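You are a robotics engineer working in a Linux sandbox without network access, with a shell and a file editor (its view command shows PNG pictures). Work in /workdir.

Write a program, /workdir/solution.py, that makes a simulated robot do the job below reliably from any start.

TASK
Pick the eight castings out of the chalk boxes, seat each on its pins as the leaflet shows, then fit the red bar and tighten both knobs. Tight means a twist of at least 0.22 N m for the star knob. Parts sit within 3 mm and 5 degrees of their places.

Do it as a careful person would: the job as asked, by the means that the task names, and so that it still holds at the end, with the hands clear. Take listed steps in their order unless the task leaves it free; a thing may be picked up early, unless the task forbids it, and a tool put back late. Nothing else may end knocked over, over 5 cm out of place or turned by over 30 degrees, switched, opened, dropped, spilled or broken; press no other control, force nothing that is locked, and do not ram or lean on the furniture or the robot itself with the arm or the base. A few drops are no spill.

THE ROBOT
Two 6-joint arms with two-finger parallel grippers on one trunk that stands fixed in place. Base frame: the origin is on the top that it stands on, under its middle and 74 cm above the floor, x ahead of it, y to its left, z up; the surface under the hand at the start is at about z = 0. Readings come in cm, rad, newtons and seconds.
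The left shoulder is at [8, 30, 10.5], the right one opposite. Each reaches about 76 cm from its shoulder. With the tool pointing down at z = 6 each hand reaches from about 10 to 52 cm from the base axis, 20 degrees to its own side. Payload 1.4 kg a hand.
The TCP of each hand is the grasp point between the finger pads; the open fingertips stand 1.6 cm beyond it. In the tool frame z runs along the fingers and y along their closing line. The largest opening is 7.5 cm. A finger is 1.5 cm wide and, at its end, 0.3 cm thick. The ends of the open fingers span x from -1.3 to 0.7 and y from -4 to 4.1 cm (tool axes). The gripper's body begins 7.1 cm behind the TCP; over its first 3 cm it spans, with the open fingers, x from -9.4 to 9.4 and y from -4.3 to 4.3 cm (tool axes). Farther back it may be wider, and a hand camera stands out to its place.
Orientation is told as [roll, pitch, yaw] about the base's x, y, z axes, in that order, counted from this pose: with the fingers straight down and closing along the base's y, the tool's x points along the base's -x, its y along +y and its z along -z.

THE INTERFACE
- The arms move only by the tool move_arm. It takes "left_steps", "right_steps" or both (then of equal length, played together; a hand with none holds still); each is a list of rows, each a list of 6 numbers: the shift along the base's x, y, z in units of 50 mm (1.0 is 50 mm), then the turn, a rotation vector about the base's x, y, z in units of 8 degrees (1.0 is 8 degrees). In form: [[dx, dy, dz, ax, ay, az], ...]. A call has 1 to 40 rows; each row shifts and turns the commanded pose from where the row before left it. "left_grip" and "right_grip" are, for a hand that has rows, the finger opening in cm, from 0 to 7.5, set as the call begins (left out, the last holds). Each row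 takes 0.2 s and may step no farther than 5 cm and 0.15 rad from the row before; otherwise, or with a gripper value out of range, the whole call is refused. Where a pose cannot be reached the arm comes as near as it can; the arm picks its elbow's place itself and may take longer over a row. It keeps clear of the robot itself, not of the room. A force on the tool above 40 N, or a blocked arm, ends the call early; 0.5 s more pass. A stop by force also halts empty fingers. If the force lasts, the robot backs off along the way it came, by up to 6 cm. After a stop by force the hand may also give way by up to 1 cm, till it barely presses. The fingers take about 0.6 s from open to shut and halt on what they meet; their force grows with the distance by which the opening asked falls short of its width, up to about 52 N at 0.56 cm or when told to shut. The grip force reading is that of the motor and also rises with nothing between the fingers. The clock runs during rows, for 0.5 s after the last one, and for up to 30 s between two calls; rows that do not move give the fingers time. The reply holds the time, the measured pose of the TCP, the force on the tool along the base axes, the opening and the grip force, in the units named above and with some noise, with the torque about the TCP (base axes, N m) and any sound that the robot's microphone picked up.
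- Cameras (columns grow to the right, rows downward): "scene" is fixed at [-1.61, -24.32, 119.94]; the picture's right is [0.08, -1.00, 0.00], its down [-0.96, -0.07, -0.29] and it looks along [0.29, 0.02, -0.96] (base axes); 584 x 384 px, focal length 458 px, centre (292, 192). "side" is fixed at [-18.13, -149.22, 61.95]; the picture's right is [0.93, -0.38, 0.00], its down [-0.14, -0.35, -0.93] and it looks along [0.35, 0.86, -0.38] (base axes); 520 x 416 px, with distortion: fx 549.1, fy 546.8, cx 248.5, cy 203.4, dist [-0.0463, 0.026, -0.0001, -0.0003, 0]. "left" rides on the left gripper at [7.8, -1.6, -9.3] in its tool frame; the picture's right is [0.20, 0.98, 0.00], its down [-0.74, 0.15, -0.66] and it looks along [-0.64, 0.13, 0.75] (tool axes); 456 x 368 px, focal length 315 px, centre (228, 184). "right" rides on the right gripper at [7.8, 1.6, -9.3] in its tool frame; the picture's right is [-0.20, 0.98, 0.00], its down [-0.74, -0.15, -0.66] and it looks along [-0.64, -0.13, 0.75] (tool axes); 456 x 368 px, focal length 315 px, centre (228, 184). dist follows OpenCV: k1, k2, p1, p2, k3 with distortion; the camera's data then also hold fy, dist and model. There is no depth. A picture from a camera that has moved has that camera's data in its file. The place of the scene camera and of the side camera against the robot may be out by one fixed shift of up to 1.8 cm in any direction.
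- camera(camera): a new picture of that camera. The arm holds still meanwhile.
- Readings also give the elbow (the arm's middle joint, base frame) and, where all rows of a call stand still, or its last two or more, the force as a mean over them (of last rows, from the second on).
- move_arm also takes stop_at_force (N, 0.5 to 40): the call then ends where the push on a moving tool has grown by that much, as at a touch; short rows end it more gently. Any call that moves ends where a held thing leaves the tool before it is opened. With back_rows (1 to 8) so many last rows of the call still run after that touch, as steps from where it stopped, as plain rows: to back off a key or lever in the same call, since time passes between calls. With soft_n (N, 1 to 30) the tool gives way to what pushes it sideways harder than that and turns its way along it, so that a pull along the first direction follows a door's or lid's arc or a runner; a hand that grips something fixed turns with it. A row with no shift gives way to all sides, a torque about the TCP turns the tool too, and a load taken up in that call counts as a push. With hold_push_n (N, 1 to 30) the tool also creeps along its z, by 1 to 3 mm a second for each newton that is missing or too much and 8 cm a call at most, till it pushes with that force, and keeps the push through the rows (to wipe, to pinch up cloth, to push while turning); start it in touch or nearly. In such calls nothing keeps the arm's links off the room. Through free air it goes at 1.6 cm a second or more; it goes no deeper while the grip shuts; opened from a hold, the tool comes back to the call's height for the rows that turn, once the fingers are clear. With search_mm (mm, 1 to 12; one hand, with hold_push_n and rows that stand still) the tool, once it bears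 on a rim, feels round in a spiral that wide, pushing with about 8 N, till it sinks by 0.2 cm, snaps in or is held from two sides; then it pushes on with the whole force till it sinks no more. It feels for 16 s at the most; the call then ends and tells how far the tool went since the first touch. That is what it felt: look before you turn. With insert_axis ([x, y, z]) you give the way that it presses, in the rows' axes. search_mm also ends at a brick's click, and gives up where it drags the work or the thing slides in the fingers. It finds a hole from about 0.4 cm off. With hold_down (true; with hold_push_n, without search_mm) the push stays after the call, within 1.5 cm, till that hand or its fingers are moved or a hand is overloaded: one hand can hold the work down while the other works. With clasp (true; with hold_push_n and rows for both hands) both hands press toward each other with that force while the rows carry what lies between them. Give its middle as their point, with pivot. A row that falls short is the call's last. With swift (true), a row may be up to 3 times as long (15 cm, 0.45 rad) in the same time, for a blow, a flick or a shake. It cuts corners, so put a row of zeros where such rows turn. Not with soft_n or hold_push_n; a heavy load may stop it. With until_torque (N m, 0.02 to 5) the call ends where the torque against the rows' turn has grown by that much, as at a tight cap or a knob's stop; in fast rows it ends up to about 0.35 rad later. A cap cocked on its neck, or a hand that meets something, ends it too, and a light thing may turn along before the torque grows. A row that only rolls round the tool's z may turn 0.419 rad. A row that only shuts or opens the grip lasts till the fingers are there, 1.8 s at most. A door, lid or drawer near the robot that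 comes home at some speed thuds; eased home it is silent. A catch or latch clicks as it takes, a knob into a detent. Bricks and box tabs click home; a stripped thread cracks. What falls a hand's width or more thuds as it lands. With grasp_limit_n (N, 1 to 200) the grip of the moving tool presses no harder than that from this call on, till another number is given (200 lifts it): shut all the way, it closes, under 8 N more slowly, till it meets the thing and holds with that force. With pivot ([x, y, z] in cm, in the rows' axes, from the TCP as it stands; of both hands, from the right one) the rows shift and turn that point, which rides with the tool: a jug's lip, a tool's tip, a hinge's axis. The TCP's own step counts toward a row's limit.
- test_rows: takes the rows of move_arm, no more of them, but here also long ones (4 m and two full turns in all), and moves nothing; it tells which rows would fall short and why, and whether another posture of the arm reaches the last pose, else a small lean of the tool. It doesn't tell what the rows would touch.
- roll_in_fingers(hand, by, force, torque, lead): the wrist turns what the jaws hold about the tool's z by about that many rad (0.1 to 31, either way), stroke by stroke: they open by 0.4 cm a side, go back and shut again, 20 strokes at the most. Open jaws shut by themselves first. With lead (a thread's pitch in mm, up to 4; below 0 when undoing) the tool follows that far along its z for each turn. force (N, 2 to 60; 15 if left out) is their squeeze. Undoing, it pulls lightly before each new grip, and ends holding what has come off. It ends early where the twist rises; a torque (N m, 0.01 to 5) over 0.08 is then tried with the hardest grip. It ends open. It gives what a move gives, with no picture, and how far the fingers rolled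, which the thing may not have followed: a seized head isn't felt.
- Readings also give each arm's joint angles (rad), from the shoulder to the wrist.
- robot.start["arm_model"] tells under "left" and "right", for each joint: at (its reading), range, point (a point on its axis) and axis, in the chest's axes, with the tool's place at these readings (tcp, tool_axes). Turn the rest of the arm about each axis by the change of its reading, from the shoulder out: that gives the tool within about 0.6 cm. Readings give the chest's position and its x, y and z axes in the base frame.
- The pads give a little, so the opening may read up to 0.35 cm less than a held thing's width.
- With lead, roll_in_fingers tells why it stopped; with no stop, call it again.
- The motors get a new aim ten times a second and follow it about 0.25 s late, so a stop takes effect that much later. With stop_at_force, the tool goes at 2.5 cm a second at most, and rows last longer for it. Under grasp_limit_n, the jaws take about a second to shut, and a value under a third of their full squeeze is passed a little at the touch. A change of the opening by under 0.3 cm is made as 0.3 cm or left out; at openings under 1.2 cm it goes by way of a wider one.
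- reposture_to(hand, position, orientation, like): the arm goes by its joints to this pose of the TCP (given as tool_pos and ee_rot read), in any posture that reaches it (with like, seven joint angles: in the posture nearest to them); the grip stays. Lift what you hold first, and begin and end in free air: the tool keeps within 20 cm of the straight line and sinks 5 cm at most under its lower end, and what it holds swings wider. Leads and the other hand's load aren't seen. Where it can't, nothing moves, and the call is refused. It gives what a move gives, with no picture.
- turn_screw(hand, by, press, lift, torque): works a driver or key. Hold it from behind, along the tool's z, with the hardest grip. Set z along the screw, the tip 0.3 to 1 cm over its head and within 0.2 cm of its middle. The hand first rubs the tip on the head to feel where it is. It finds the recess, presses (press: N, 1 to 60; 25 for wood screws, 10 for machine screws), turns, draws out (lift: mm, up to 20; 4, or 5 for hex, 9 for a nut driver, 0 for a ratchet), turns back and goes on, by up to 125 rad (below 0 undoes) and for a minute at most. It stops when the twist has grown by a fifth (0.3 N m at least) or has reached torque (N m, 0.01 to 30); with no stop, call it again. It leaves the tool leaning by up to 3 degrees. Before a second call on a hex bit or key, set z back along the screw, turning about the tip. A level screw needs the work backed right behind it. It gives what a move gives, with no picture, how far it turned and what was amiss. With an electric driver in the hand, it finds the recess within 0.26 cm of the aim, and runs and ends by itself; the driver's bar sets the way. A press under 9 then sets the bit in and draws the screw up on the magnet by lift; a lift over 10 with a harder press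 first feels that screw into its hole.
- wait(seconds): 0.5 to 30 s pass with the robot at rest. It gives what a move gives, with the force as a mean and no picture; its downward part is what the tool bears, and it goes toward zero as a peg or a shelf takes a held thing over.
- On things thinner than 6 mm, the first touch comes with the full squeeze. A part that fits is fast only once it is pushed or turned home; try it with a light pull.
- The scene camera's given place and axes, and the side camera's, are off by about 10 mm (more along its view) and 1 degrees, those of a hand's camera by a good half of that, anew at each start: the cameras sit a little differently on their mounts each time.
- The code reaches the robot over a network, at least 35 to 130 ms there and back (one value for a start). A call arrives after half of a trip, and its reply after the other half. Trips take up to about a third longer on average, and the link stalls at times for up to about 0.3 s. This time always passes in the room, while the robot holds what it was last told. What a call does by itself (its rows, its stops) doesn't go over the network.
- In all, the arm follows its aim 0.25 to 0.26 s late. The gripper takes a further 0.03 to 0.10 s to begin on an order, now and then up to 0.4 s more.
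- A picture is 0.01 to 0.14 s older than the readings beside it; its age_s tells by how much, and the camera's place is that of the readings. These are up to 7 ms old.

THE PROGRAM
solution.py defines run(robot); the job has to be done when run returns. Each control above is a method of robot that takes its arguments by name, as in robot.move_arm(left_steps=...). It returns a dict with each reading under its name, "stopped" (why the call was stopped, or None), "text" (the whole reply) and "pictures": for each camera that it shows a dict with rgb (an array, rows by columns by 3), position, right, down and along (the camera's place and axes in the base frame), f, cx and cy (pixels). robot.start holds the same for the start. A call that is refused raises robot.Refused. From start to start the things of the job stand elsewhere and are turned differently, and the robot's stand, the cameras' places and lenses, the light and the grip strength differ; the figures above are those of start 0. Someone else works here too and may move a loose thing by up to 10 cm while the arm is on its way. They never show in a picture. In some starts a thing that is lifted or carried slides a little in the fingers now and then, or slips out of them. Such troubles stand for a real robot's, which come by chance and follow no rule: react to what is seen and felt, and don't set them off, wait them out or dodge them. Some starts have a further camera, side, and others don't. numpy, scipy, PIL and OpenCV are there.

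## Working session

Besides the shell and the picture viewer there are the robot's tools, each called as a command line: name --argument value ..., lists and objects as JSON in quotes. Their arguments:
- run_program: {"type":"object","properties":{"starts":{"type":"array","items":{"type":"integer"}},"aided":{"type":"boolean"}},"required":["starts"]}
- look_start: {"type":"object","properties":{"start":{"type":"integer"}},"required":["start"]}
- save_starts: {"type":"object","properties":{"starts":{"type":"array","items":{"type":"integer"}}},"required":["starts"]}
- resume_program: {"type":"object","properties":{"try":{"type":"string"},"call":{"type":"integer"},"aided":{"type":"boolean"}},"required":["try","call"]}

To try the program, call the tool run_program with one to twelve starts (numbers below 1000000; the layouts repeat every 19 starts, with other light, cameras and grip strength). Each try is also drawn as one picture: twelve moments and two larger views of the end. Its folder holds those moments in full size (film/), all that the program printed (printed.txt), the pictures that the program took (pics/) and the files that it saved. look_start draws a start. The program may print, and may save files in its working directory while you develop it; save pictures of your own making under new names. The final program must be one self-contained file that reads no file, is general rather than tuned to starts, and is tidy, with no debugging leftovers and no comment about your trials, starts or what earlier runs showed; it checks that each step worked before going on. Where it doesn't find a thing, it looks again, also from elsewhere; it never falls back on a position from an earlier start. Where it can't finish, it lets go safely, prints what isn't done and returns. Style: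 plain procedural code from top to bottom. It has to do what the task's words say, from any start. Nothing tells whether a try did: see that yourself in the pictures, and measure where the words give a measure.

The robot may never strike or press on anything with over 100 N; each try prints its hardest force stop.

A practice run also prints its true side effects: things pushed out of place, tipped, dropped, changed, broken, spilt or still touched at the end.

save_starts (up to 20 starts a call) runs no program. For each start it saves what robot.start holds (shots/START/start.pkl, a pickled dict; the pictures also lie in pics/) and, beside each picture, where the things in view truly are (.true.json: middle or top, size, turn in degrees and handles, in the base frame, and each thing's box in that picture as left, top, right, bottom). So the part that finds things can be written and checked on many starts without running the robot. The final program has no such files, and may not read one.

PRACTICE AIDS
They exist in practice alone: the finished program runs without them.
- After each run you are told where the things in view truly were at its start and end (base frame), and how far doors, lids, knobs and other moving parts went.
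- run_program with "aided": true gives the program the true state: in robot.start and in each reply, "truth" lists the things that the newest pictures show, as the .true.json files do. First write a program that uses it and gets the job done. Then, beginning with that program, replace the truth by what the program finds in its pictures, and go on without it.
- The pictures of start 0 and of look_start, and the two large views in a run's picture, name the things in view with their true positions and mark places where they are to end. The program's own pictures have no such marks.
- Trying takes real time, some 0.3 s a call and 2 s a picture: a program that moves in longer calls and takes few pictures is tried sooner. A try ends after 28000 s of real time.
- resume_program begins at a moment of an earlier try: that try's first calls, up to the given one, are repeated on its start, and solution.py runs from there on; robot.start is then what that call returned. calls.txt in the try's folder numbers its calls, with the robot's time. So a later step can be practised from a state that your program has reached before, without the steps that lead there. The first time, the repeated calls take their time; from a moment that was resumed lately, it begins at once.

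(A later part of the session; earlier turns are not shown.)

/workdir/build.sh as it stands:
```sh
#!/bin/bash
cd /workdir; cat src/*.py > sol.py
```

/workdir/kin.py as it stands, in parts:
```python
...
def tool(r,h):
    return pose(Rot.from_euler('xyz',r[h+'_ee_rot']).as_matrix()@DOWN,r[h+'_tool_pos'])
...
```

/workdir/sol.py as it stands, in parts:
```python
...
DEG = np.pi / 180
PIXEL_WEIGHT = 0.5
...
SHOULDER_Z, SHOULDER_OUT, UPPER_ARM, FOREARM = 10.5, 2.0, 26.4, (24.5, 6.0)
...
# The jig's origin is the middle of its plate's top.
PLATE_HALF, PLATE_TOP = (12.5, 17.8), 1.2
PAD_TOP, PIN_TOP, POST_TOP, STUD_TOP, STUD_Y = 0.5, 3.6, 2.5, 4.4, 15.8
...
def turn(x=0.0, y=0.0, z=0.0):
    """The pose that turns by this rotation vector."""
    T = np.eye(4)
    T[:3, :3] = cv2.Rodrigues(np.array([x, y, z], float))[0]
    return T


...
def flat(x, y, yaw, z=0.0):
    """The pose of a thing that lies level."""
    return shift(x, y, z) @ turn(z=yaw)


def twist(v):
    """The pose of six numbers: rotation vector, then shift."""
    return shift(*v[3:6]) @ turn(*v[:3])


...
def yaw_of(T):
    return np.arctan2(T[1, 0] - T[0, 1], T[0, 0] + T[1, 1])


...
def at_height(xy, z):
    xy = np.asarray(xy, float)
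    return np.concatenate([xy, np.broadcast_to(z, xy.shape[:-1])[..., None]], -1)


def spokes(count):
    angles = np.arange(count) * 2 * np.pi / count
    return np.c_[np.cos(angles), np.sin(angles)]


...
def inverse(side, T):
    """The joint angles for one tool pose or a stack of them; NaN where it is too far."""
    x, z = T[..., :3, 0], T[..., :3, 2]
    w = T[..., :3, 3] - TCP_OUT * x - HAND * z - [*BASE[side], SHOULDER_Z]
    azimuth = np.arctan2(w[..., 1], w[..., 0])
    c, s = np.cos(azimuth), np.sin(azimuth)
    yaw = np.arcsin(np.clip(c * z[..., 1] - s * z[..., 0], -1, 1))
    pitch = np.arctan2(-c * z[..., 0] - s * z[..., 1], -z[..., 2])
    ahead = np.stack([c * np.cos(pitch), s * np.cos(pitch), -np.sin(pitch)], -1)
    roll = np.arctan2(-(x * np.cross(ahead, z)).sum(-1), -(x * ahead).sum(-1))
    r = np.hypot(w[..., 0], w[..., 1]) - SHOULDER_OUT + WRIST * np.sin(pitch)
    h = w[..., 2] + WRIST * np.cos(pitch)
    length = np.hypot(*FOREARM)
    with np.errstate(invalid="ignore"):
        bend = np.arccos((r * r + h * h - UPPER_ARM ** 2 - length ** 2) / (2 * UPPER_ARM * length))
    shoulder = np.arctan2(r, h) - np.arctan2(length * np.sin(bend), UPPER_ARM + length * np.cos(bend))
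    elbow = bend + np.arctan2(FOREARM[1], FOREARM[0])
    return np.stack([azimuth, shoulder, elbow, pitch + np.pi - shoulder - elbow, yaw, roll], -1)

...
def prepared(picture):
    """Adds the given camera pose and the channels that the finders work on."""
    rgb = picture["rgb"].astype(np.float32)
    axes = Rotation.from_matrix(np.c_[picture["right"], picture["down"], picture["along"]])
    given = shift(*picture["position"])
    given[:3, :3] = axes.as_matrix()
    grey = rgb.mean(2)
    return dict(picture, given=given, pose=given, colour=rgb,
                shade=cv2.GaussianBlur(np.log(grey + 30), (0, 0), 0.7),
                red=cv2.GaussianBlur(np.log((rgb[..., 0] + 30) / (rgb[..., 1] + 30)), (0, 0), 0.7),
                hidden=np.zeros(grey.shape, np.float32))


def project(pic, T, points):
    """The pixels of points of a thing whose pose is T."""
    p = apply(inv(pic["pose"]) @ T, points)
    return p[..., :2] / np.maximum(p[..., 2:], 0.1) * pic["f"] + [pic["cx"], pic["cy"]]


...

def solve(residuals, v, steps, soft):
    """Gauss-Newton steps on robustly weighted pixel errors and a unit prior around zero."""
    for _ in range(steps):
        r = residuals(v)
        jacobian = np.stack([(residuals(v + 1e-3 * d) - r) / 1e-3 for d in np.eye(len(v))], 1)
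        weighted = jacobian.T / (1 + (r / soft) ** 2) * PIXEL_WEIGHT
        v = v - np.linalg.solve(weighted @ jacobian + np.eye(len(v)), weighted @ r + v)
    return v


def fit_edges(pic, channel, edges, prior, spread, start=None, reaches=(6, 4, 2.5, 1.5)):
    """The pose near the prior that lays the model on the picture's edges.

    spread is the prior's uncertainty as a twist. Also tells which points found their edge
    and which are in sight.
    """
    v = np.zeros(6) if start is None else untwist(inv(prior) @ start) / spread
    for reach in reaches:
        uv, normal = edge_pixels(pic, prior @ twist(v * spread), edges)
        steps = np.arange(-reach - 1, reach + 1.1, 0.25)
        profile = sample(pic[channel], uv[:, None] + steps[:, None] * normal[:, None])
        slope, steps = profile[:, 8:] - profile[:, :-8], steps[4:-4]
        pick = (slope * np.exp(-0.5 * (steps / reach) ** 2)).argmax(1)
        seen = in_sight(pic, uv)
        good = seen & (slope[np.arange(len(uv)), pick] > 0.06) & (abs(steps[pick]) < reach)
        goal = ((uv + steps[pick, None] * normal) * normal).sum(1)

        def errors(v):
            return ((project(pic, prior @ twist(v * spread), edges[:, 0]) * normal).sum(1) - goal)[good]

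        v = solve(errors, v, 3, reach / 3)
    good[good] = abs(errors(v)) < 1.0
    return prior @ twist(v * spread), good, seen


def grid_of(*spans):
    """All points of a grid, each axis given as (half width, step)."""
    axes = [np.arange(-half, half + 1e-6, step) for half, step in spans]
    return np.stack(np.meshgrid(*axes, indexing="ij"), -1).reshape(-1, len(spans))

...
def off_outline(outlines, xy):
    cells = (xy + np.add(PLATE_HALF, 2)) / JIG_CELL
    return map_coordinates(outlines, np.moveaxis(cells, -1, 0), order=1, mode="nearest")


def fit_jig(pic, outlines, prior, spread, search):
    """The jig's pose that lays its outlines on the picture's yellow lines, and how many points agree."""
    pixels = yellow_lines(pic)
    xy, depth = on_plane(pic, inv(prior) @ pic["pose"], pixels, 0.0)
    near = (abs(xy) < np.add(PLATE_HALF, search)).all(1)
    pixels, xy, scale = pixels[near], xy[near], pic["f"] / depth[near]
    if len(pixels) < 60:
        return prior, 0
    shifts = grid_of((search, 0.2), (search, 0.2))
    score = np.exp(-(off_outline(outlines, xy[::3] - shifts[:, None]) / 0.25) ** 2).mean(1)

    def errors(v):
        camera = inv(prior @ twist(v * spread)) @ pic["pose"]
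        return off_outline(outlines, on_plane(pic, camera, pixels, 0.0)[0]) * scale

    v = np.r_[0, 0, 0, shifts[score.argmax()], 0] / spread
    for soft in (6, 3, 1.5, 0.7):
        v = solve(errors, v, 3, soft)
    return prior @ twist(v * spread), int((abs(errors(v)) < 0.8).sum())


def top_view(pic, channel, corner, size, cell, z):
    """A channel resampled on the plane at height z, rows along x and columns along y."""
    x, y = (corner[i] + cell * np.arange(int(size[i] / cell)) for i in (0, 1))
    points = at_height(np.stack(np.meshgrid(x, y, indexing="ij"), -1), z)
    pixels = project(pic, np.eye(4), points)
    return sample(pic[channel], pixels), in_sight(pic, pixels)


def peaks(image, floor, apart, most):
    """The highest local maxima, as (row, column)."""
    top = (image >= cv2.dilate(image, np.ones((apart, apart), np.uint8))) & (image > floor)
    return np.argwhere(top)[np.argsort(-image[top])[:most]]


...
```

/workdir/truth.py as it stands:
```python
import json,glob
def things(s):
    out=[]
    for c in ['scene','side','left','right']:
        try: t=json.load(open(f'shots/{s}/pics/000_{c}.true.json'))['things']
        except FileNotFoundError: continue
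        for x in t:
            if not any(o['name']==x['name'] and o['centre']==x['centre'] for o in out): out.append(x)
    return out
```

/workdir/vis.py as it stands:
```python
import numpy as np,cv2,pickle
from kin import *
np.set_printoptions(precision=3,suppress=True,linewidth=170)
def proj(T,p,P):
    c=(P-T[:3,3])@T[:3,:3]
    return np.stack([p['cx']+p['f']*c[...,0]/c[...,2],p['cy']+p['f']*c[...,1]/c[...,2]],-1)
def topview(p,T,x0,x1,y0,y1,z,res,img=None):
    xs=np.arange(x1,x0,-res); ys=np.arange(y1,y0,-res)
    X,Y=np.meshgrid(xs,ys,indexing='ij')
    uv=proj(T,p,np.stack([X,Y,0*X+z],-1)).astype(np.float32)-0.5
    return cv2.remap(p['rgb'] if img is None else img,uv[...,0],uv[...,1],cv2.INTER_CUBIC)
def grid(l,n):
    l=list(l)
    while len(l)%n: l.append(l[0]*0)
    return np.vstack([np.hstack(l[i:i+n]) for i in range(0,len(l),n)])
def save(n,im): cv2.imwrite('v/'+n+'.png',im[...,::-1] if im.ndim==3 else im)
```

```bash
cd /workdir && cat t_app.py t_scene.py solution.py; python -c "
import truth
for t in truth.things(10): print(t)
"; ls pics shots/10 shots/10/pics; cat runs/004_start10/printed.txt | tail -30
```

```text
from sol import *
import pickle,time,truth
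from vis import save,grid
models=[casting_model(n) for n in NESTS]
TN={'far steering arm':'left-hand steering arm','far hub carrier':'right-hand hub carrier','drop link':'drop link','far caliper bracket':'right-hand caliper bracket','near caliper bracket':'left-hand caliper bracket','wishbone':'wishbone','near steering arm':'right-hand steering arm','near hub carrier':'left-hand hub carrier'}
if __name__=='__main__':
  acc={n:[] for n in NESTS}; ex=[]
  for s in range(19):
    d=pickle.load(open(f'shots/{s}/start.pkl','rb')); p=prepared(d['pictures']['scene'])
    F=spot_castings(p,models,np.array([-10.,-95]),(85,190),.2)
    for x in truth.things(s):
        for sc,n,T in F:
            if TN[n]==x['name'] and norm(T[:2,3]-x['centre'][:2])<5 and sc>.5:
                xy=grid_of((7,.1),(5,.1)).reshape(141,101,2); im=sample(p['colour'],project(p,T,at_height(xy,1.8)))
                im=im/np.median(im.reshape(-1,3),0)*100
                acc[n].append(im); print(n,round((np.degrees(yaw_of(T))-x['yaw'])%360),end='; ') if s<2 else 0
                if s in(5,9): ex.append(im)
                break
  l=[np.median(acc[n],0) for n in NESTS]+ex[:16]
  save('a',cv2.resize(grid([np.clip(a,0,255).astype(np.uint8) for a in l],8),None,fx=2,fy=2,interpolation=cv2.INTER_CUBIC))
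  print(np.log((l[2].mean(2)+30)/130)[[30,70,110],20:81:2].round(2)); print(np.log(l[2][...,2]/l[2][...,1])[[30,70,110],20:81:2].round(2))
from sol import *
import pickle,time,truth
from vis import save,grid
np.set_printoptions(precision=2,suppress=True,linewidth=170)
models=[casting_model(n) for n in NESTS]
for s in range(19):
    d=pickle.load(open(f'shots/{s}/start.pkl','rb')); p=prepared(d['pictures']['scene']); t=time.time()
    F=spot_castings(p,models,np.array([-10.,-95]),(85,190),.2)
    TT=[x for x in truth.things(s) if abs(x['size'][2]-2)<.1 and 'calc' not in x['name']]
    got=[];out=[]
    for sc,n,T in F:
        if any(norm(T[:2,3]-g[:2,3])<4 for g in got): continue
        got.append(T); x=min(TT,key=lambda x:norm(T[:2,3]-x['centre'][:2])); dd=norm(T[:2,3]-x['centre'][:2])
        ab=lambda n:''.join(w[0] for w in n.replace('-hand','').split())
        out.append(f"{ab(n)}={ab(x['name']) if dd<6 else '??'}:{sc:.2f}")
    print(s,round(time.time()-t,1),' '.join(out[:11]))
exec(open('/workdir/dev.py').read())
def run(robot):
    d=Dev(robot,'right'); go,P,pic=d.go,d.P,d.pic
    go(P(30,-45,14)); go(P(33,-20,8),hold=2)
    q0,_=ik(d.m,d.cmd,joints(d.r,'right'))
    sg=np.array([1,1,-1,1,1,1.])
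    for a in list(np.arange(0,3.1,.3))+list(np.arange(2.7,-3.1,-.3)):
        go(fk(d.m,q0+np.radians(a)*sg),tag='stair')
    for k in range(3): go(d.cmd,hold=2,tag='hold')
    for a in [3,-3,2,-2,2,0,1.5,1.7,1.9,-1.5,-1.7,0]:
        go(fk(d.m,q0+np.radians(a)*sg),tag='step'); go(d.cmd,hold=2,tag='hold')
    go(P(33,-20,10))
    for g in [7.5,6,4.5,3,2,1.2,0]:
        go(d.cmd,grip=g,hold=2); pic('finger')
    go(d.cmd,grip=7.5)
    for name,(x,y),yaws in [('Lc',(27.2,-2),(90,45,135)),('Rh',(28.6,11.3),(90,45,135)),('dl',(16.4,2.1),(90,45,135)),('knob',(24.9,-46.4),(0,-90)),('wb',(30,-55.9),(-90,-45,0)),('Rc',(11,-47.9),(-90,-45)),('Ls',(46.4,-68.1),(-45,0))]:
        for yaw in yaws:
            lean=35 if name=='Ls' else 8 if name=='Rh' else 0
            go(P(x,y,9,yaw,lean)); 
            go(P(x,y,5,yaw,lean),hold=1); pic(name)
            go(P(x,y,9,yaw,lean))
    d.save()
{'name': 'left-hand steering arm', 'centre': [46.4, -68.1, 1.0], 'size': [4.9, 10.5, 2.0], 'yaw': 18.0, 'tilt': 0, 'foot_top_z': [0.0, 2.0], 'box': [461, 92, 491, 128]}
{'name': 'right-hand hub carrier', 'centre': [28.6, 11.3, 1.0], 'size': [5.4, 10.4, 2.0], 'yaw': -111.0, 'tilt': 0, 'foot_top_z': [0.0, 2.0], 'box': [165, 243, 193, 289]}
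{'name': 'drop link', 'centre': [16.4, 2.1, 1.0], 'size': [3.0, 10.6, 2.0], 'yaw': 173.0, 'tilt': 0, 'foot_top_z': [0.0, 2.0], 'box': [205, 297, 254, 316]}
{'name': 'right-hand caliper bracket', 'centre': [11.0, -47.9, 1.0], 'size': [5.0, 10.6, 2.0], 'yaw': 141.0, 'tilt': 0, 'foot_top_z': [0.0, 2.0], 'box': [465, 270, 475, 276]}
{'name': 'left-hand caliper bracket', 'centre': [27.2, -2.0, 1.0], 'size': [5.0, 10.6, 2.0], 'yaw': 145.0, 'tilt': 0, 'foot_top_z': [0.0, 2.0], 'box': [211, 242, 256, 273]}
{'name': 'wishbone', 'centre': [30.0, -55.9, 1.0], 'size': [5.6, 9.9, 2.0], 'yaw': -117.0, 'tilt': 0, 'foot_top_z': [0.0, 2.0], 'box': [443, 161, 469, 203]}
{'name': 'right-hand steering arm', 'centre': [38.6, 25.4, 1.0], 'size': [4.9, 10.5, 2.0], 'yaw': -177.0, 'tilt': 0, 'foot_top_z': [0.0, 2.0], 'box': [83, 231, 133, 247]}
{'name': 'left-hand hub carrier', 'centre': [16.7, -67.1, 1.0], 'size': [5.4, 10.4, 2.0], 'yaw': 99.0, 'tilt': 0, 'foot_top_z': [0.0, 2.0], 'box': [525, 218, 544, 240]}
{'name': 'keeper bar', 'centre': [49.8, -35.8, 1.2], 'size': [34.4, 4.4, 2.4], 'yaw': -91.0, 'tilt': 0, 'foot_top_z': [0.0, 2.4], 'box': [278, 108, 416, 157]}
{'name': 'star knob', 'centre': [50.0, -3.4, 1.4], 'size': [3.8, 3.5, 2.7], 'yaw': -148.0, 'tilt': 0, 'foot_top_z': [0.0, 2.7], 'box': [210, 154, 226, 170]}
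{'name': 'star knob', 'centre': [24.9, -46.4, 1.4], 'size': [3.8, 3.5, 2.7], 'yaw': -97.0, 'tilt': 0, 'foot_top_z': [0.0, 2.7], 'box': [417, 203, 434, 220]}
{'name': 'calculator', 'centre': [66.5, 31.0, 1.0], 'size': [10.0, 14.5, 2.0], 'yaw': -102.0, 'tilt': 0, 'foot_top_z': [0.0, 2.0], 'box': [43, 110, 89, 169]}
pics:

shots/10:
pics
start.pkl

shots/10/pics:
000_left.json
000_left.png
000_left.true.json
000_right.json
000_right.png
000_right.true.json
000_scene.json
000_scene.png
000_scene.true.json
000_side.json
000_side.png
000_side.true.json
```

View /workdir/runs/005_start10/pics/000_scene.png

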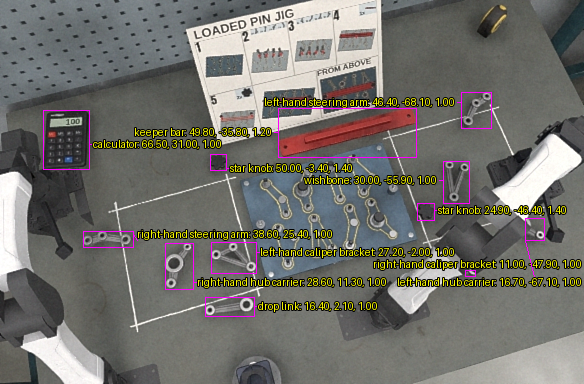

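```bash
cd /workdir && python -c "
import pickle,cv2,numpy as np
from vis import save,grid
l=[pickle.load(open(f'shots/{s}/start.pkl','rb'))['pictures']['scene']['rgb'] for s in range(9)]
save('a',grid(l,3))
l=[pickle.load(open(f'shots/{s}/start.pkl','rb'))['pictures']['scene']['rgb'] for s in range(9,19)]
save('b',grid(l,3))
"
```

```text
(no output)
```

View /workdir/v/a.png

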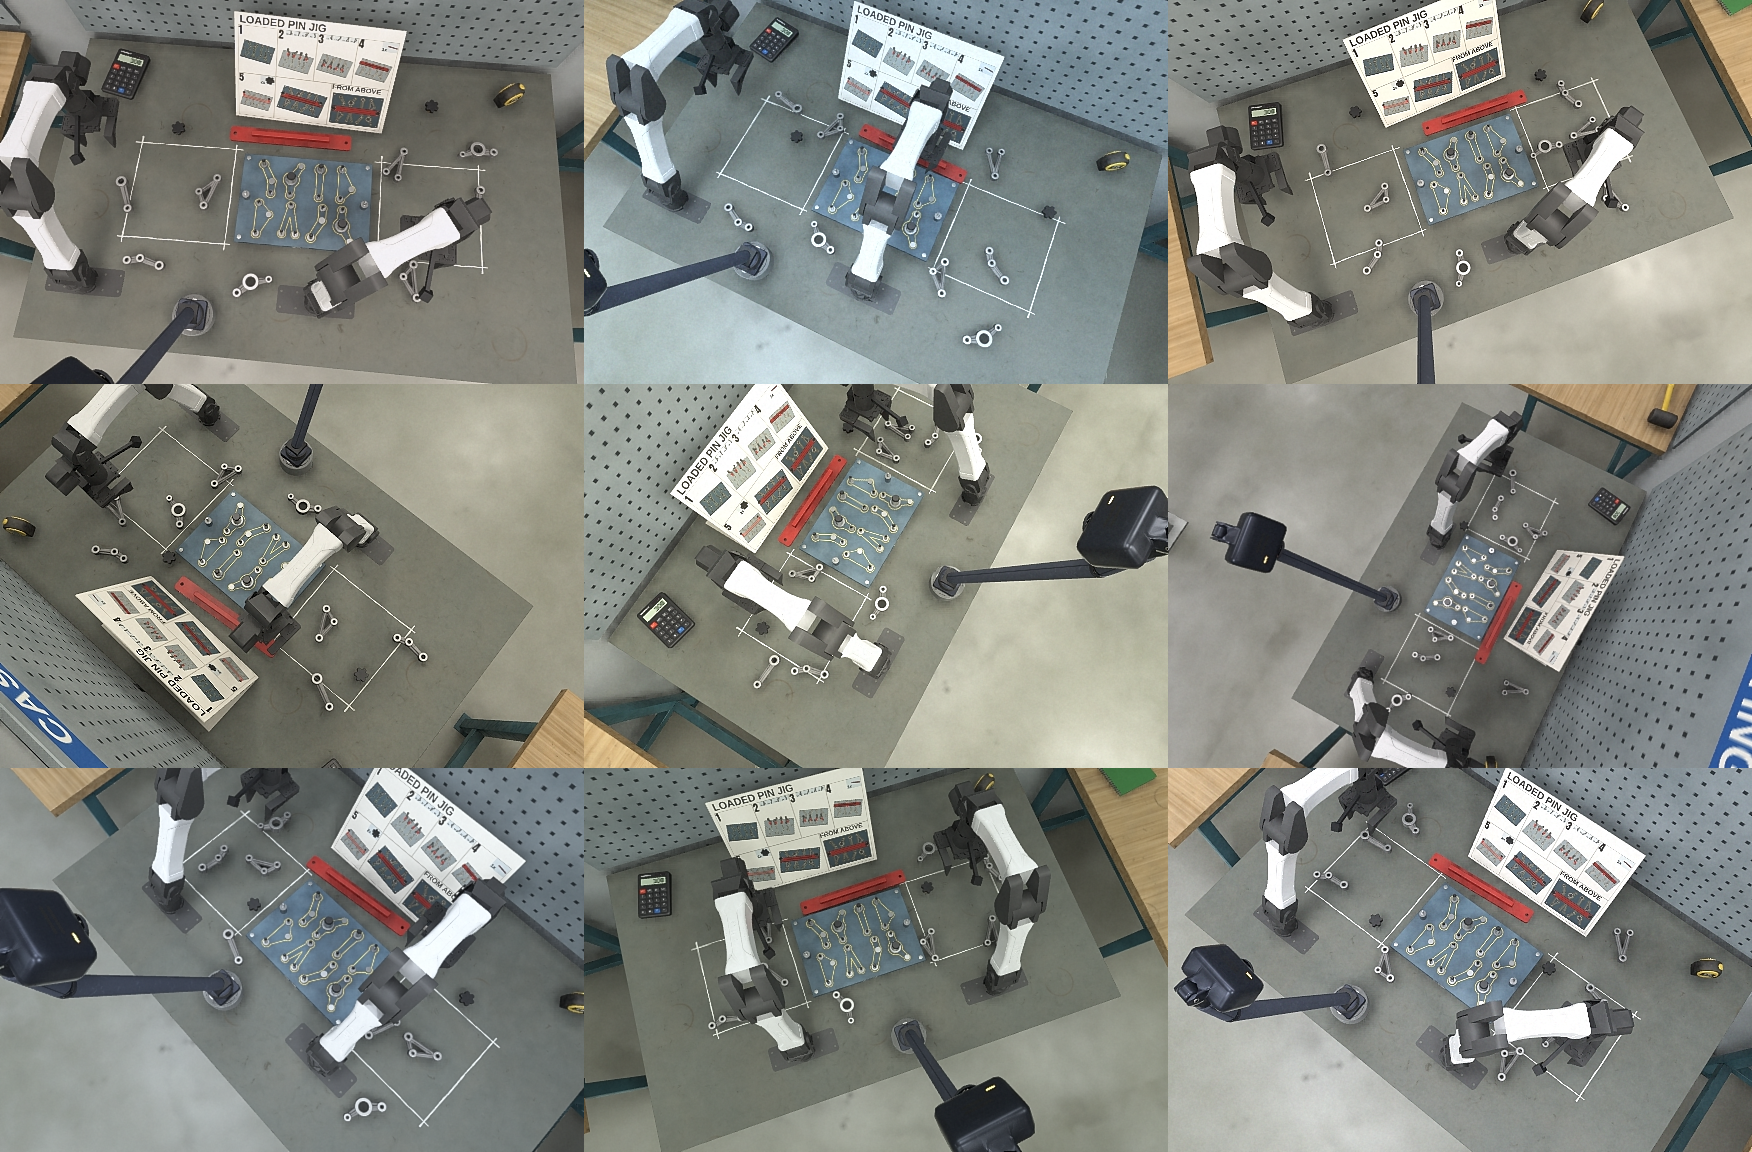

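```bash
cd /workdir && cat > a2.py <<'E'
from sol import *
import pickle,kin,truth
from vis import save,grid
np.set_printoptions(precision=2,suppress=True,linewidth=170)
s4,log4=pickle.load(open('runs/004_start10/log.pkl','rb'))
prev=None
for r in log4:
    if r['pictures'] or r['tag'] not in('stair','step','hold'): continue
    q=inverse('right',kin.tool(r,'right')); c=inverse('right',r['cmd'])
    if prev is None: prev=q
    print(r['tag'],np.degrees(c-q),np.degrees(q-prev)); prev=q
L=[r for r in log4 if r['pictures'] and r['tag']=='knob']
save('a',grid([cv2.resize(r['pictures']['right']['rgb'][60:260,130:330],None,fx=4,fy=4,interpolation=cv2.INTER_CUBIC) for r in L],2))
for s in range(19):
    print(s,[(t['name'][:4]+t['name'].split()[1][:3] if ' ' in t['name'] else t['name'][:4],round(min(np.hypot(t['centre'][0]-6,abs(t['centre'][1])-30),99))) for t in truth.things(s) if np.hypot(t['centre'][0]-6,abs(t['centre'][1])-30)>49 and t['name'] not in('calculator','tape measure')],[(t['centre'],t['yaw']) for t in truth.things(s) if 'bar' in t['name']])
E
python a2.py
```

```text
stair [ 0.02  1.54 -2.2  -0.73 -0.96 -0.94] [0. 0. 0. 0. 0. 0.]
stair [ 0.21  1.37 -1.73 -0.48 -1.07 -0.78] [ 0.11  0.47 -0.78  0.05 -0.18 -0.46]
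stair [ 0.28  1.06 -1.19 -0.28 -1.04 -0.8 ] [ 0.23  0.61 -0.84  0.09 -0.34 -0.29]
stair [ 0.33  1.33 -1.49  0.05 -0.93 -0.74] [ 0.25  0.03  0.01 -0.03 -0.41 -0.36]
stair [ 0.53  1.4  -1.58  0.34 -0.99 -0.82] [ 0.1   0.22 -0.22  0.01 -0.23 -0.22]
stair [ 0.32  1.33 -1.66  0.6  -0.88 -1.01] [ 0.5   0.38 -0.22  0.04 -0.42 -0.1 ]
stair [ 0.35  1.52 -1.68  0.85 -1.02 -1.04] [ 0.27  0.1  -0.28  0.05 -0.16 -0.27]
stair [ 0.5   1.33 -1.46  1.03 -1.06 -1.02] [ 0.15  0.49 -0.52  0.12 -0.27 -0.32]
stair [ 0.29  1.35 -1.55  1.33 -0.84 -0.8 ] [ 0.52  0.28 -0.21 -0.   -0.51 -0.52]
stair [ 0.58  1.58 -1.77  1.56 -0.98 -0.97] [ 0.01  0.07 -0.08  0.07 -0.16 -0.12]
stair [ 0.41  1.31 -1.73  1.59 -0.98 -0.69] [ 0.47  0.57 -0.34  0.27 -0.3  -0.58]
stair [ 0.16  0.96 -1.09  1.   -0.68 -0.44] [-0.05  0.05 -0.34  0.29 -0.    0.05]
stair [-0.06  0.72 -0.81  0.78 -0.34 -0.16] [-0.08 -0.06  0.02 -0.08 -0.04  0.02]
stair [-0.19  0.46 -0.55  0.5  -0.15  0.08] [-0.18 -0.05  0.03 -0.03  0.11  0.06]
stair [-0.4   0.27 -0.35  0.46  0.12  0.41] [-0.09 -0.1   0.11 -0.26  0.03 -0.03]
stair [-0.67 -0.1   0.04  0.03  0.38  0.68] [-0.03  0.07 -0.09  0.13  0.04  0.03]
stair [-0.54 -0.37  0.24 -0.08  0.67  0.95] [-0.43 -0.04  0.09 -0.18  0.01  0.03]
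stair [-0.52 -0.64  0.58 -0.39  0.87  0.82] [-0.31 -0.03 -0.03  0.01  0.1   0.43]
stair [-0.44 -0.9   0.81 -0.61  1.07  0.74] [-0.38 -0.04  0.07 -0.08  0.1   0.38]
stair [-0.56 -1.24  0.96 -0.93  1.31  0.73] [-0.19  0.05  0.15  0.01  0.07  0.3 ]
stair [-0.42 -1.52  0.92 -1.25  1.19  0.99] [-0.44 -0.02  0.34  0.02  0.42  0.04]
stair [-0.31 -1.78  0.96 -1.31  1.09  0.88] [-0.41 -0.04  0.26 -0.24  0.4   0.41]
stair [-0.44 -1.95  1.13 -1.42  1.21  0.95] [-0.16 -0.13  0.14 -0.19  0.18  0.22]
stair [-0.45 -1.67  1.19 -1.54  1.21  0.85] [-0.3  -0.58  0.24 -0.18  0.3   0.41]
stair [-0.23 -1.96  1.25 -1.57  0.99  0.75] [-0.52 -0.01  0.24 -0.27  0.52  0.4 ]
stair [-0.29 -1.57  0.89 -1.5   0.99  0.69] [-0.24 -0.68  0.66 -0.37  0.29  0.36]
stair [-0.55 -1.74  1.06 -1.53  1.14  0.84] [-0.04 -0.14  0.13 -0.28  0.15  0.15]
stair [-0.52 -1.5   0.91 -1.4   1.12  0.8 ] [-0.34 -0.53  0.45 -0.43  0.32  0.34]
stair [-0.55 -1.78  1.21 -1.64  1.32  0.84] [-0.26 -0.02 -0.   -0.06  0.09  0.26]
stair [-0.69 -1.65  1.16 -1.57  1.33  0.98] [-0.17 -0.43  0.36 -0.37  0.29  0.16]
stair [-0.52 -1.67  0.99 -1.28  1.2   0.81] [-0.47 -0.28  0.46 -0.59  0.43  0.47]
hold [-0.49 -1.71  1.01 -1.25  1.15  0.84] [-0.03  0.03 -0.02 -0.03  0.05 -0.03]
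hold [-0.47 -1.7   1.   -1.25  1.15  0.83] [-0.02 -0.01  0.01 -0.    0.    0.02]
hold [-0.48 -1.68  0.97 -1.25  1.15  0.83] [ 0.   -0.02  0.03 -0.   -0.   -0.  ]
step [ 0.23  0.9  -1.14  1.85 -1.49 -1.14] [ 5.29  3.42 -3.88  2.9  -3.36 -4.03]
hold [ 0.25  0.86 -0.96  1.19 -0.95 -0.64] [-0.01  0.04 -0.18  0.66 -0.54 -0.51]
step [-0.2  -1.62  1.3  -2.08  1.74  1.53] [-5.55 -3.52  3.73 -2.72  3.31  3.84]
hold [-0.2  -1.61  1.25 -1.59  1.15  1.01] [-0.   -0.01  0.05 -0.49  0.59  0.52]
step [-0.16  1.34 -1.6   2.18 -1.42 -1.27] [ 4.96  2.05 -2.15  1.22 -2.43 -2.72]
hold [-0.17  1.34 -1.51  1.38 -0.94 -0.69] [ 0.01  0.01 -0.09  0.8  -0.48 -0.59]
step [-0.41 -1.98  1.3  -1.89  1.52  1.38] [-3.76 -0.68  1.19 -0.73  1.54  1.93]
hold [-0.35 -1.67  1.1  -1.44  1.04  0.93] [-0.06 -0.31  0.2  -0.45  0.48  0.46]
step [ 0.09  1.36 -1.07  1.52 -1.46 -1.12] [ 3.56  0.97 -1.84  1.04 -1.5  -1.95]
hold [ 0.11  1.17 -0.92  1.02 -1.1  -0.79] [-0.02  0.2  -0.15  0.5  -0.36 -0.33]
step [-0.35 -0.78  1.07 -0.73  0.58  0.75] [-1.54 -0.05  0.01 -0.25  0.32  0.46]
hold [-0.33 -0.78  1.04 -0.7   0.58  0.62] [-0.02 -0.    0.03 -0.03 -0.    0.13]
step [ 0.3   0.8  -0.61  0.73 -0.67 -0.59] [ 0.87 -0.08  0.16  0.07 -0.25 -0.29]
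hold [ 0.23  0.8  -0.59  0.71 -0.67 -0.63] [ 0.07  0.   -0.03  0.02 -0.    0.05]
step [ 0.35  0.92 -0.64  0.84 -0.87 -0.63] [ 0.09  0.08 -0.14  0.07  0.   -0.2 ]
hold [ 0.33  0.91 -0.64  0.84 -0.87 -0.61] [ 0.02  0.01 -0.01  0.    0.   -0.02]
step [ 0.39  1.07 -0.76  0.96 -0.96 -0.67] [ 0.14  0.05 -0.08  0.07 -0.11 -0.14]
hold [ 0.37  1.04 -0.7   0.93 -0.96 -0.59] [ 0.02  0.03 -0.06  0.03  0.   -0.08]
step [-0.33 -2.01  1.31 -1.82  1.48  1.13] [-2.71 -0.35  1.39 -0.65  0.95  1.68]
hold [-0.32 -1.92  1.38 -1.69  1.16  0.72] [-0.01 -0.09 -0.06 -0.13  0.33  0.41]
step [-0.41 -1.55  0.98 -1.48  1.06  0.81] [-0.1  -0.58  0.6  -0.41  0.3   0.1 ]
hold [-0.41 -1.41  0.83 -1.19  0.96  0.7 ] [-0.   -0.14  0.15 -0.28  0.1   0.12]
step [ 0.36  0.19 -0.75  0.29 -0.5  -0.88] [ 0.93  0.1  -0.12  0.22 -0.24 -0.13]
hold [ 0.35  0.17 -0.7   0.26 -0.5  -0.86] [ 0.01  0.02 -0.05  0.03  0.   -0.01]
0 [('leftste', 50), ('lefthub', 61), ('starkno', 64)] [([50.5, -19.4, 1.2], -90.0)]
1 [('wish', 52), ('starkno', 56), ('pin jig', 60)] [([47.9, -26.5, 1.2], -93.0)]
2 [('leftste', 50), ('starkno', 61), ('starkno', 54)] [([48.7, -32.6, 1.2], -90.0)]
3 [('leftste', 52), ('pin jig', 61)] [([48.9, 16.1, 1.2], -85.0)]
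4 [('keepbar', 51), ('pin jig', 66)] [([49.4, -3.3, 1.2], -91.0)]
5 [('wish', 58)] [([42.4, 12.4, 1.2], -90.0)]
6 [('pin jig', 58)] [([45.6, -4.8, 1.2], -84.0)]
7 [('keepbar', 51), ('pin jig', 63)] [([47.7, 1.4, 1.2], -89.0)]
8 [('wish', 58), ('keepbar', 50)] [([49.8, -6.3, 1.2], 95.0)]
9 [('droplin', 54), ('starkno', 59)] [([50.4, 27.2, 1.2], -90.0)]
10 [('leftste', 56), ('starkno', 51)] [([49.8, -35.8, 1.2], -91.0)]
11 [('starkno', 50), ('pin jig', 57)] [([45.2, 15.9, 1.2], -97.0)]
12 [('wish', 52), ('starkno', 56)] [([49.4, 24.0, 1.2], -99.0)]
13 [('pin jig', 61)] [([48.3, 14.8, 1.2], -91.0)]
14 [('leftste', 51)] [([49.4, -25.9, 1.2], -98.0)]
15 [('droplin', 50), ('lefthub', 51), ('keepbar', 49), ('starkno', 57), ('pin jig', 64)] [([50.2, -8.3, 1.2], 88.0)]
16 [('pin jig', 56)] [([45.7, 26.4, 1.2], -92.0)]
17 [('leftcal', 53), ('righste', 54), ('starkno', 53), ('pin jig', 55)] [([43.5, 29.6, 1.2], -90.0)]
18 [('starkno', 54), ('pin jig', 61)] [([48.3, -9.0, 1.2], -92.0)]
```

View /workdir/v/a.png

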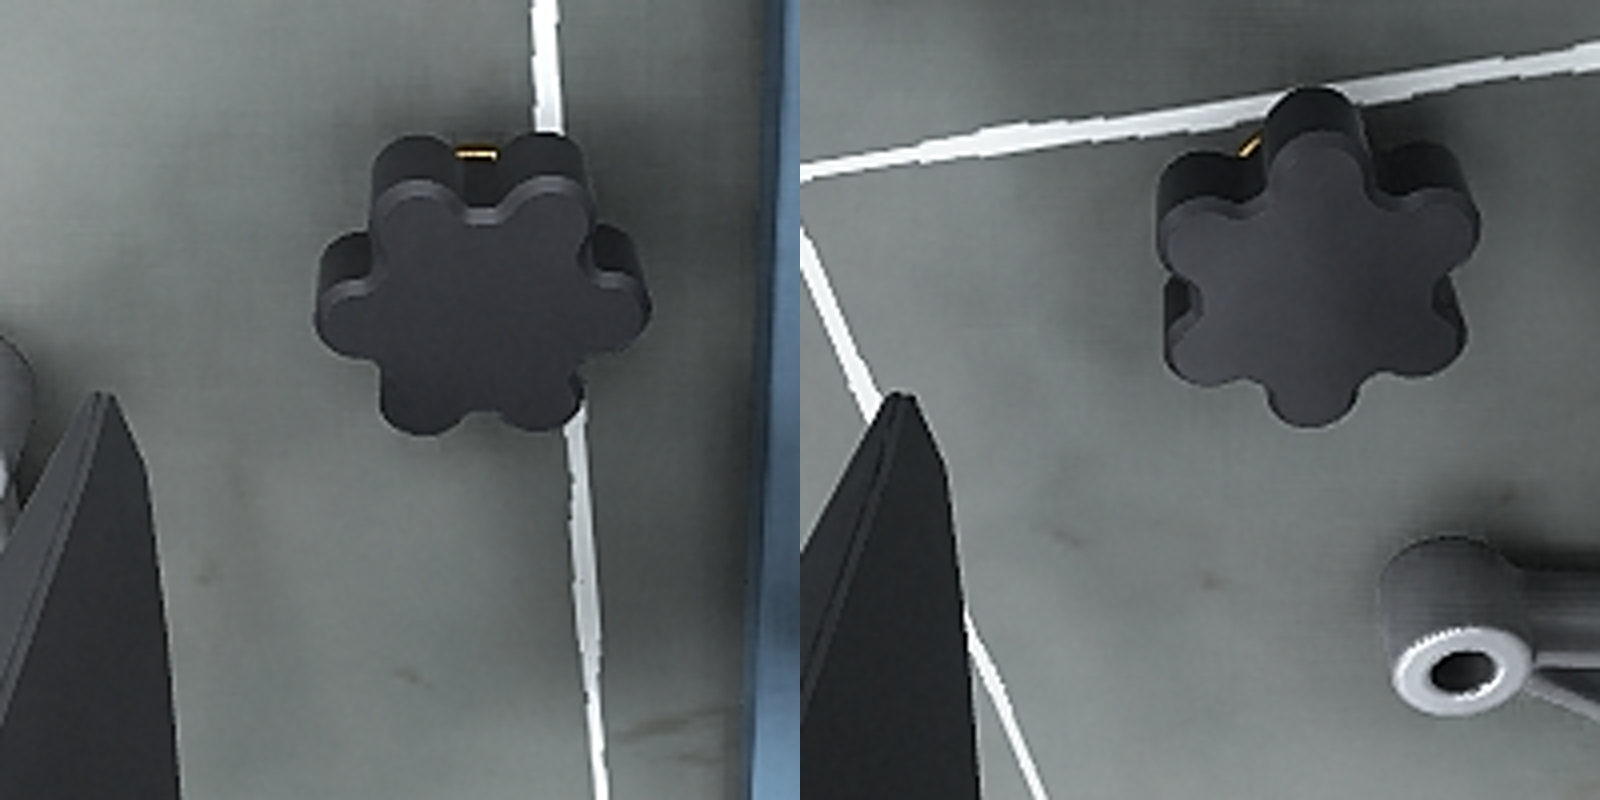

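```bash
cd /workdir && python - <<'E'
import re
p='src/20_edges.py'; s=open(p).read()
s=s.replace('''    grey = rgb.mean(2)
    return dict(picture, given=given, pose=given, colour=rgb,
                shade=cv2.GaussianBlur(np.log(grey + 30), (0, 0), 0.7),
                red=cv2.GaussianBlur(np.log((rgb[..., 0] + 30) / (rgb[..., 1] + 30)), (0, 0), 0.7),
                hidden=np.zeros(grey.shape, np.float32))
''','''    red, green, blue, shade = (cv2.GaussianBlur(np.log(channel + 30), (0, 0), 0.7)
                               for channel in (*cv2.split(rgb), rgb.mean(2)))
    return dict(picture, given=given, pose=given, colour=rgb, shade=shade, red=red - green, blue=blue - red,
                hidden=np.zeros_like(shade))
''')
s=s.replace('''    """Gauss-Newton steps on robustly weighted pixel errors and a unit prior around zero."""
    for _ in range(steps):
        r = residuals(v)
        jacobian = np.stack([(residuals(v + 1e-3 * d) - r) / 1e-3 for d in np.eye(len(v))], 1)
        weighted = jacobian.T / (1 + (r / soft) ** 2) * PIXEL_WEIGHT
        v = v - np.linalg.solve(weighted @ jacobian + np.eye(len(v)), weighted @ r + v)
    return v
''','''    """Gauss-Newton steps on robustly weighted pixel errors and a unit prior: result and covariance."""
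    for _ in range(steps):
        r, jacobian = linearised(residuals, v)
        weighted = jacobian.T / (1 + (r / soft) ** 2) * PIXEL_WEIGHT
        covariance = inv(weighted @ jacobian + np.eye(len(v)))
        v = v - covariance @ (weighted @ r + v)
    return v, covariance
''')
s=s.replace('''def solve(''','''def linearised(function, v):
    value = function(v)
    return value, np.stack([(function(v + 1e-3 * d) - value) / 1e-3 for d in np.eye(len(v))], 1)


def solve(''')
s=s.replace('''    """The pose near the prior that lays the model on the picture's edges.

    spread is the prior's uncertainty as a twist. Also tells which points found their edge
    and which are in sight.
    """''','''    """The pose near the prior that lays the model on the picture's edges.

    spread is the prior's uncertainty as a twist. The result also has the pose's covariance, the
    share of the model that is in sight, and the share of that which lies on edges.
    """''')
s=s.replace("v = solve(errors, v, 3, reach / 3)","v, covariance = solve(errors, v, 3, reach / 3)")
s=s.replace('''    good[good] = abs(errors(v)) < 1.0
    return prior @ twist(v * spread), good, seen
''','''    return dict(pose=prior @ twist(v * spread), covariance=covariance * np.outer(spread, spread),
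                seen=seen.mean(), match=(abs(errors(v)) < 1.0).sum() / max(seen.sum(), 25))
''')
open(p,'w').write(s)
p='src/40_find.py'; s=open(p).read()
s=s.replace('''def fit_jig(pic, outlines, prior, spread, search):
    """The jig's pose that lays its outlines on the picture's yellow lines, and how many points agree."""''','''def fit_jig(pic, outlines, prior, spread, search):
    """The jig's pose that lays its outlines on the picture's yellow lines, and how many points agree."""''')
s=s.replace('''        return prior, 0
''','''        return dict(count=0, match=0.0)
''')
s=s.replace("off_outline(outlines, xy[::3] - shifts[:, None])","off_outline(outlines, xy[::1 + len(xy) // 400] - shifts[:, None])")
s=s.replace('''        v = solve(errors, v, 3, soft)
    return prior @ twist(v * spread), int((abs(errors(v)) < 0.8).sum())
''','''        v, covariance = solve(errors, v, 3, soft)
    agree = abs(errors(v)) < 0.8
    return dict(pose=prior @ twist(v * spread), covariance=covariance * np.outer(spread, spread),
                count=agree.sum(), match=agree.mean())
''')
s+='''

def spot_rectangle(pic, channel, half, z):
    """The place on the table of a rectangle that stands out in this channel: (likeness, pose)."""
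    view, visible = top_view(pic, channel, *TABLE, 0.5, z)
    view = np.where(visible, np.clip((view - np.median(view[visible])) / 0.3, 0, 1), 0.3).astype(np.float32)
    reach = np.ceil(np.hypot(*half) + 3)
    xy = grid_of((reach, 0.5), (reach, 0.5))
    best = (0.0, np.eye(4))
    for angle in np.arange(-90, 90, 2) * DEG:
        outside = (abs(xy @ turn(z=angle)[:2, :2]) - half).max(1).reshape(int(4 * reach + 1), -1)
        inner, rim = outside < 0, (outside > 0.5) & (outside < 3)
        response = cv2.filter2D(view, -1, (inner / inner.sum() - rim / rim.sum()).astype(np.float32))
        if response.max() > best[0]:
            cell = np.unravel_index(response.argmax(), response.shape)
            best = (response.max(), flat(*(TABLE[0] + 0.5 * np.array(cell)), angle))
    return best


def spot_knobs(pic, corner, size, cell):
    """Likely places of knobs within an area, as dark discs: (likeness, pose), best first."""
    view, visible = top_view(pic, "shade", corner, size, cell, KNOB_HEIGHT - 0.5)
    reach = int(3.3 / cell)
    offsets = np.mgrid[-reach:reach + 1, -reach:reach + 1] * cell
    r = np.hypot(*offsets)
    inner, outer = [], []
    for way in spokes(6):
        sector = np.tensordot(way, offsets, 1) >= 0.8 * r
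        for means, zone in ((inner, sector & (r < 1.5)), (outer, sector & (r > 2.4) & (r < 3.3))):
            means.append(cv2.filter2D(view, -1, (zone / zone.sum()).astype(np.float32)))
    contrast = np.minimum(np.sort(outer, 0)[1], np.median(view[visible])) - np.max(inner, 0)
    contrast = np.where(visible, contrast, 0).astype(np.float32)
    return [(2 * contrast[tuple(spot)], flat(*(corner + cell * spot), 0.0))
            for spot in peaks(contrast, 0.15, int(4 / cell) | 1, 5)]


def spot_leaflet(pic):
    """The ends of the foot of the leaflet's stand: the near edge of the largest white area."""
    corner, cell = np.array([30.0, -95.0]), 0.5
    view, visible = top_view(pic, "shade", corner, (45, 190), cell, 0.0)
    white = (visible & (view > np.median(view[visible]) + 0.3)).astype(np.uint8)
    white = cv2.morphologyEx(white, cv2.MORPH_CLOSE, np.ones((3, 3), np.uint8))
    white = cv2.morphologyEx(white, cv2.MORPH_OPEN, np.ones((4, 4), np.uint8))
    white = cv2.morphologyEx(white, cv2.MORPH_CLOSE, np.ones((7, 7), np.uint8))
    count, labels, stats, _ = cv2.connectedComponentsWithStats(white)
    if count < 2 or stats[1:, cv2.CC_STAT_AREA].max() * cell ** 2 < 150:
        return None
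    area = labels == 1 + stats[1:, cv2.CC_STAT_AREA].argmax()
    columns = np.flatnonzero(area.any(0))
    front = corner + cell * np.c_[area.argmax(0)[columns], columns]
    lines = [(slope, x) for slope in np.arange(-0.5, 0.5, 0.01) for x in front[::4] @ [1, -slope]]
    on_line = max((abs(front @ [1, -slope] - x) < 0.6 for slope, x in lines), key=np.sum)
    return front[on_line][[0, -1]]
'''
open(p,'w').write(s)
p='src/00_head.py'; s=open(p).read()
s=s.replace("(12.5, 17.8), 1.2","(12.5, 17.8), 1.0")
s+='''KNOB_HEIGHT = 2.7
BAR_HALF = (17.2, 2.2)
# Where things are looked for: corner and size.
TABLE = np.array([-10.0, -95.0]), (85, 190)
'''
open(p,'w').write(s)
p='src/10_geom.py'; s=open(p).read()
s=s.replace('''    with np.errstate(invalid="ignore"):
        bend = np.arccos((r * r + h * h - UPPER_ARM ** 2 - length ** 2) / (2 * UPPER_ARM * length))
''','''    bend = np.arccos(np.clip((r * r + h * h - UPPER_ARM ** 2 - length ** 2) / (2 * UPPER_ARM * length), -1, 1))
''').replace("; NaN where it is too far.",". Too far a pose gives a straight elbow.")
open(p,'w').write(s)
E
./build.sh; cat > t_sc2.py <<'E'
from sol import *
import pickle,time,truth
from vis import save,grid
np.set_printoptions(precision=1,suppress=True,linewidth=170)
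ims=[]
for s in range(19):
    d=pickle.load(open(f'shots/{s}/start.pkl','rb')); p=prepared(d['pictures']['scene']); t=time.time()
    a,J=spot_rectangle(p,'blue',PLATE_HALF,1.0); b,B=spot_rectangle(p,'red',BAR_HALF,1.2); K=spot_knobs(p,*TABLE,.2); L=spot_leaflet(p)
    T=truth.things(s); kn=[x['centre'][:2] for x in T if 'knob' in x['name']]
    print(s,round(time.time()-t,1),'jig %.2f'%a,J[:2,3],round(np.degrees(yaw_of(J))),'bar %.2f'%b,B[:2,3]-[x['centre'][:2] for x in T if 'bar' in x['name']][0],[(round(float(c),2),round(min(norm(k[:2,3]-x) for x in kn))) for c,k in K],None if L is None else L.ravel())
    im=p['rgb'].copy()
    if L is not None: cv2.line(im,*[tuple(int(v) for v in u) for u in project(p,np.eye(4),at_height(L,0.))],(255,0,255),2)
    cv2.polylines(im,[project(p,J,at_height(np.array([[1,1],[1,-1],[-1,-1],[-1,1]])*PLATE_HALF,1.)).astype(np.int32)],True,(0,255,0))
    ims.append(im)
save('a',cv2.resize(grid(ims,4),None,fx=.8,fy=.8,interpolation=cv2.INTER_AREA))
E
python t_sc2.py
```

```text
0 1.1 jig 0.55 [ 31.5 -25. ] 0 bar 0.94 [-1.  -0.6] [(0.97, 28), (0.88, 71), (0.79, 20), (0.77, 51), (0.77, 30)] [ 55.  -30.   56.5  -3.5]
1 0.9 jig 0.43 [ 30.5 -26.5] 0 bar 0.63 [-1.4 -1.5] [(0.89, 23), (0.79, 34), (0.75, 2), (0.71, 39), (0.59, 3)] [ 56.5 -30.5  55.    1.5]
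2 0.9 jig 0.57 [ 30.  -24.5] 0 bar 0.97 [-2.2  0.6] [(1.08, 44), (0.97, 62), (0.84, 28), (0.82, 47), (0.81, 25)] [ 54.5 -30.   52.5  -3.5]
3 0.9 jig 0.41 [32.5  8. ] 0 bar 0.71 [ 0.6 -1.6] [(1.29, 40), (0.72, 44), (0.6, 43), (0.57, 27), (0.5, 28)] [ 62.  -14.   60.5  26.5]
4 0.9 jig 0.57 [31.5 -5. ] 0 bar 0.96 [-0.9  0.3] [(0.81, 65), (0.66, 17), (0.65, 40), (0.59, 1), (0.49, 48)] [55.5 -6.  56.  21.5]
5 0.9 jig 0.48 [26.  21.5] 0 bar 0.97 [-0.9  1.6] [(1.16, 40), (1.14, 16), (0.89, 43), (0.89, 26), (0.79, 48)] [48.5 25.  51.  51.5]
6 0.9 jig 0.52 [ 26. -11.] 0 bar 0.95 [-1.1 -1.7] [(1.0, 33), (0.95, 27), (0.87, 30), (0.7, 2), (0.7, 2)] [ 51.5 -16.5  51.5  10. ]
7 0.9 jig 0.56 [30.5  7.5] 0 bar 0.99 [-2.2  2.6] [(0.79, 14), (0.77, 55), (0.76, 15), (0.61, 4), (0.58, 23)] [55.5  9.  57.5 33. ]
8 0.9 jig 0.56 [32.  -9.5] 0 bar 0.95 [0.2 5.3] [(1.1, 39), (0.9, 42), (0.81, 37), (0.72, 53), (0.69, 25)] [ 57.5 -17.5  58.    9.5]
9 0.9 jig 0.56 [34.  23.5] 0 bar 0.93 [ 1.6 -1.7] [(1.12, 65), (1.04, 30), (0.95, 44), (0.72, 47), (0.69, 41)] [58.5 16.  58.5 43. ]
10 0.9 jig 0.58 [ 32.5 -25. ] 0 bar 0.95 [0.2 0.3] [(1.18, 28), (0.96, 29), (0.8, 54), (0.72, 40), (0.65, 40)] [ 56.5 -31.   56.5  -4. ]
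11 0.9 jig 0.50 [27.5 13.5] 0 bar 0.86 [ 0.3 -0.4] [(0.74, 46), (0.73, 26), (0.7, 1), (0.67, 1), (0.63, 41)] [65.  -5.5 64.  30. ]
12 0.9 jig 0.56 [33. 27.] 0 bar 0.95 [0.6 2. ] [(0.7, 3), (0.58, 33), (0.5, 43), (0.49, 34), (0.45, 41)] [58.5  7.5 58.5 50. ]
13 0.9 jig 0.45 [31.5 15.5] 0 bar 0.77 [-0.8 -3.8] [(0.95, 19), (0.82, 41), (0.74, 32), (0.7, 52), (0.53, 22)] [55.5  6.5 54.  24.5]
14 0.9 jig 0.49 [ 34.5 -25.5] 0 bar 0.92 [ 2.6 -0.1] [(0.96, 34), (0.75, 54), (0.62, 3), (0.61, 42), (0.58, 2)] [ 61.  -33.5  61.   -6. ]
15 0.9 jig 0.56 [32.  -3.5] 0 bar 0.95 [-0.2  1.3] [(0.96, 23), (0.85, 24), (0.7, 1), (0.66, 2), (0.58, 56)] [ 57.  -12.5  57.   14.5]
16 0.9 jig 0.43 [26.5 24. ] 0 bar 0.70 [-0.2  3.1] [(0.94, 26), (0.73, 25), (0.68, 36), (0.67, 4), (0.65, 3)] [ 30. -95.  30. -67.]
17 0.9 jig 0.43 [24.5 29.5] 0 bar 0.69 [-2.5 -0.1] [(0.7, 2), (0.62, 3), (0.61, 37), (0.55, 27), (0.48, 48)] [60.  12.  59.5 54.5]
18 0.9 jig 0.40 [ 31.5 -17. ] 0 bar 0.81 [-0.8 -0.5] [(0.98, 23), (0.76, 2), (0.71, 26), (0.68, 2), (0.59, 51)] [ 56.5 -21.5  56.5   2.5]
```

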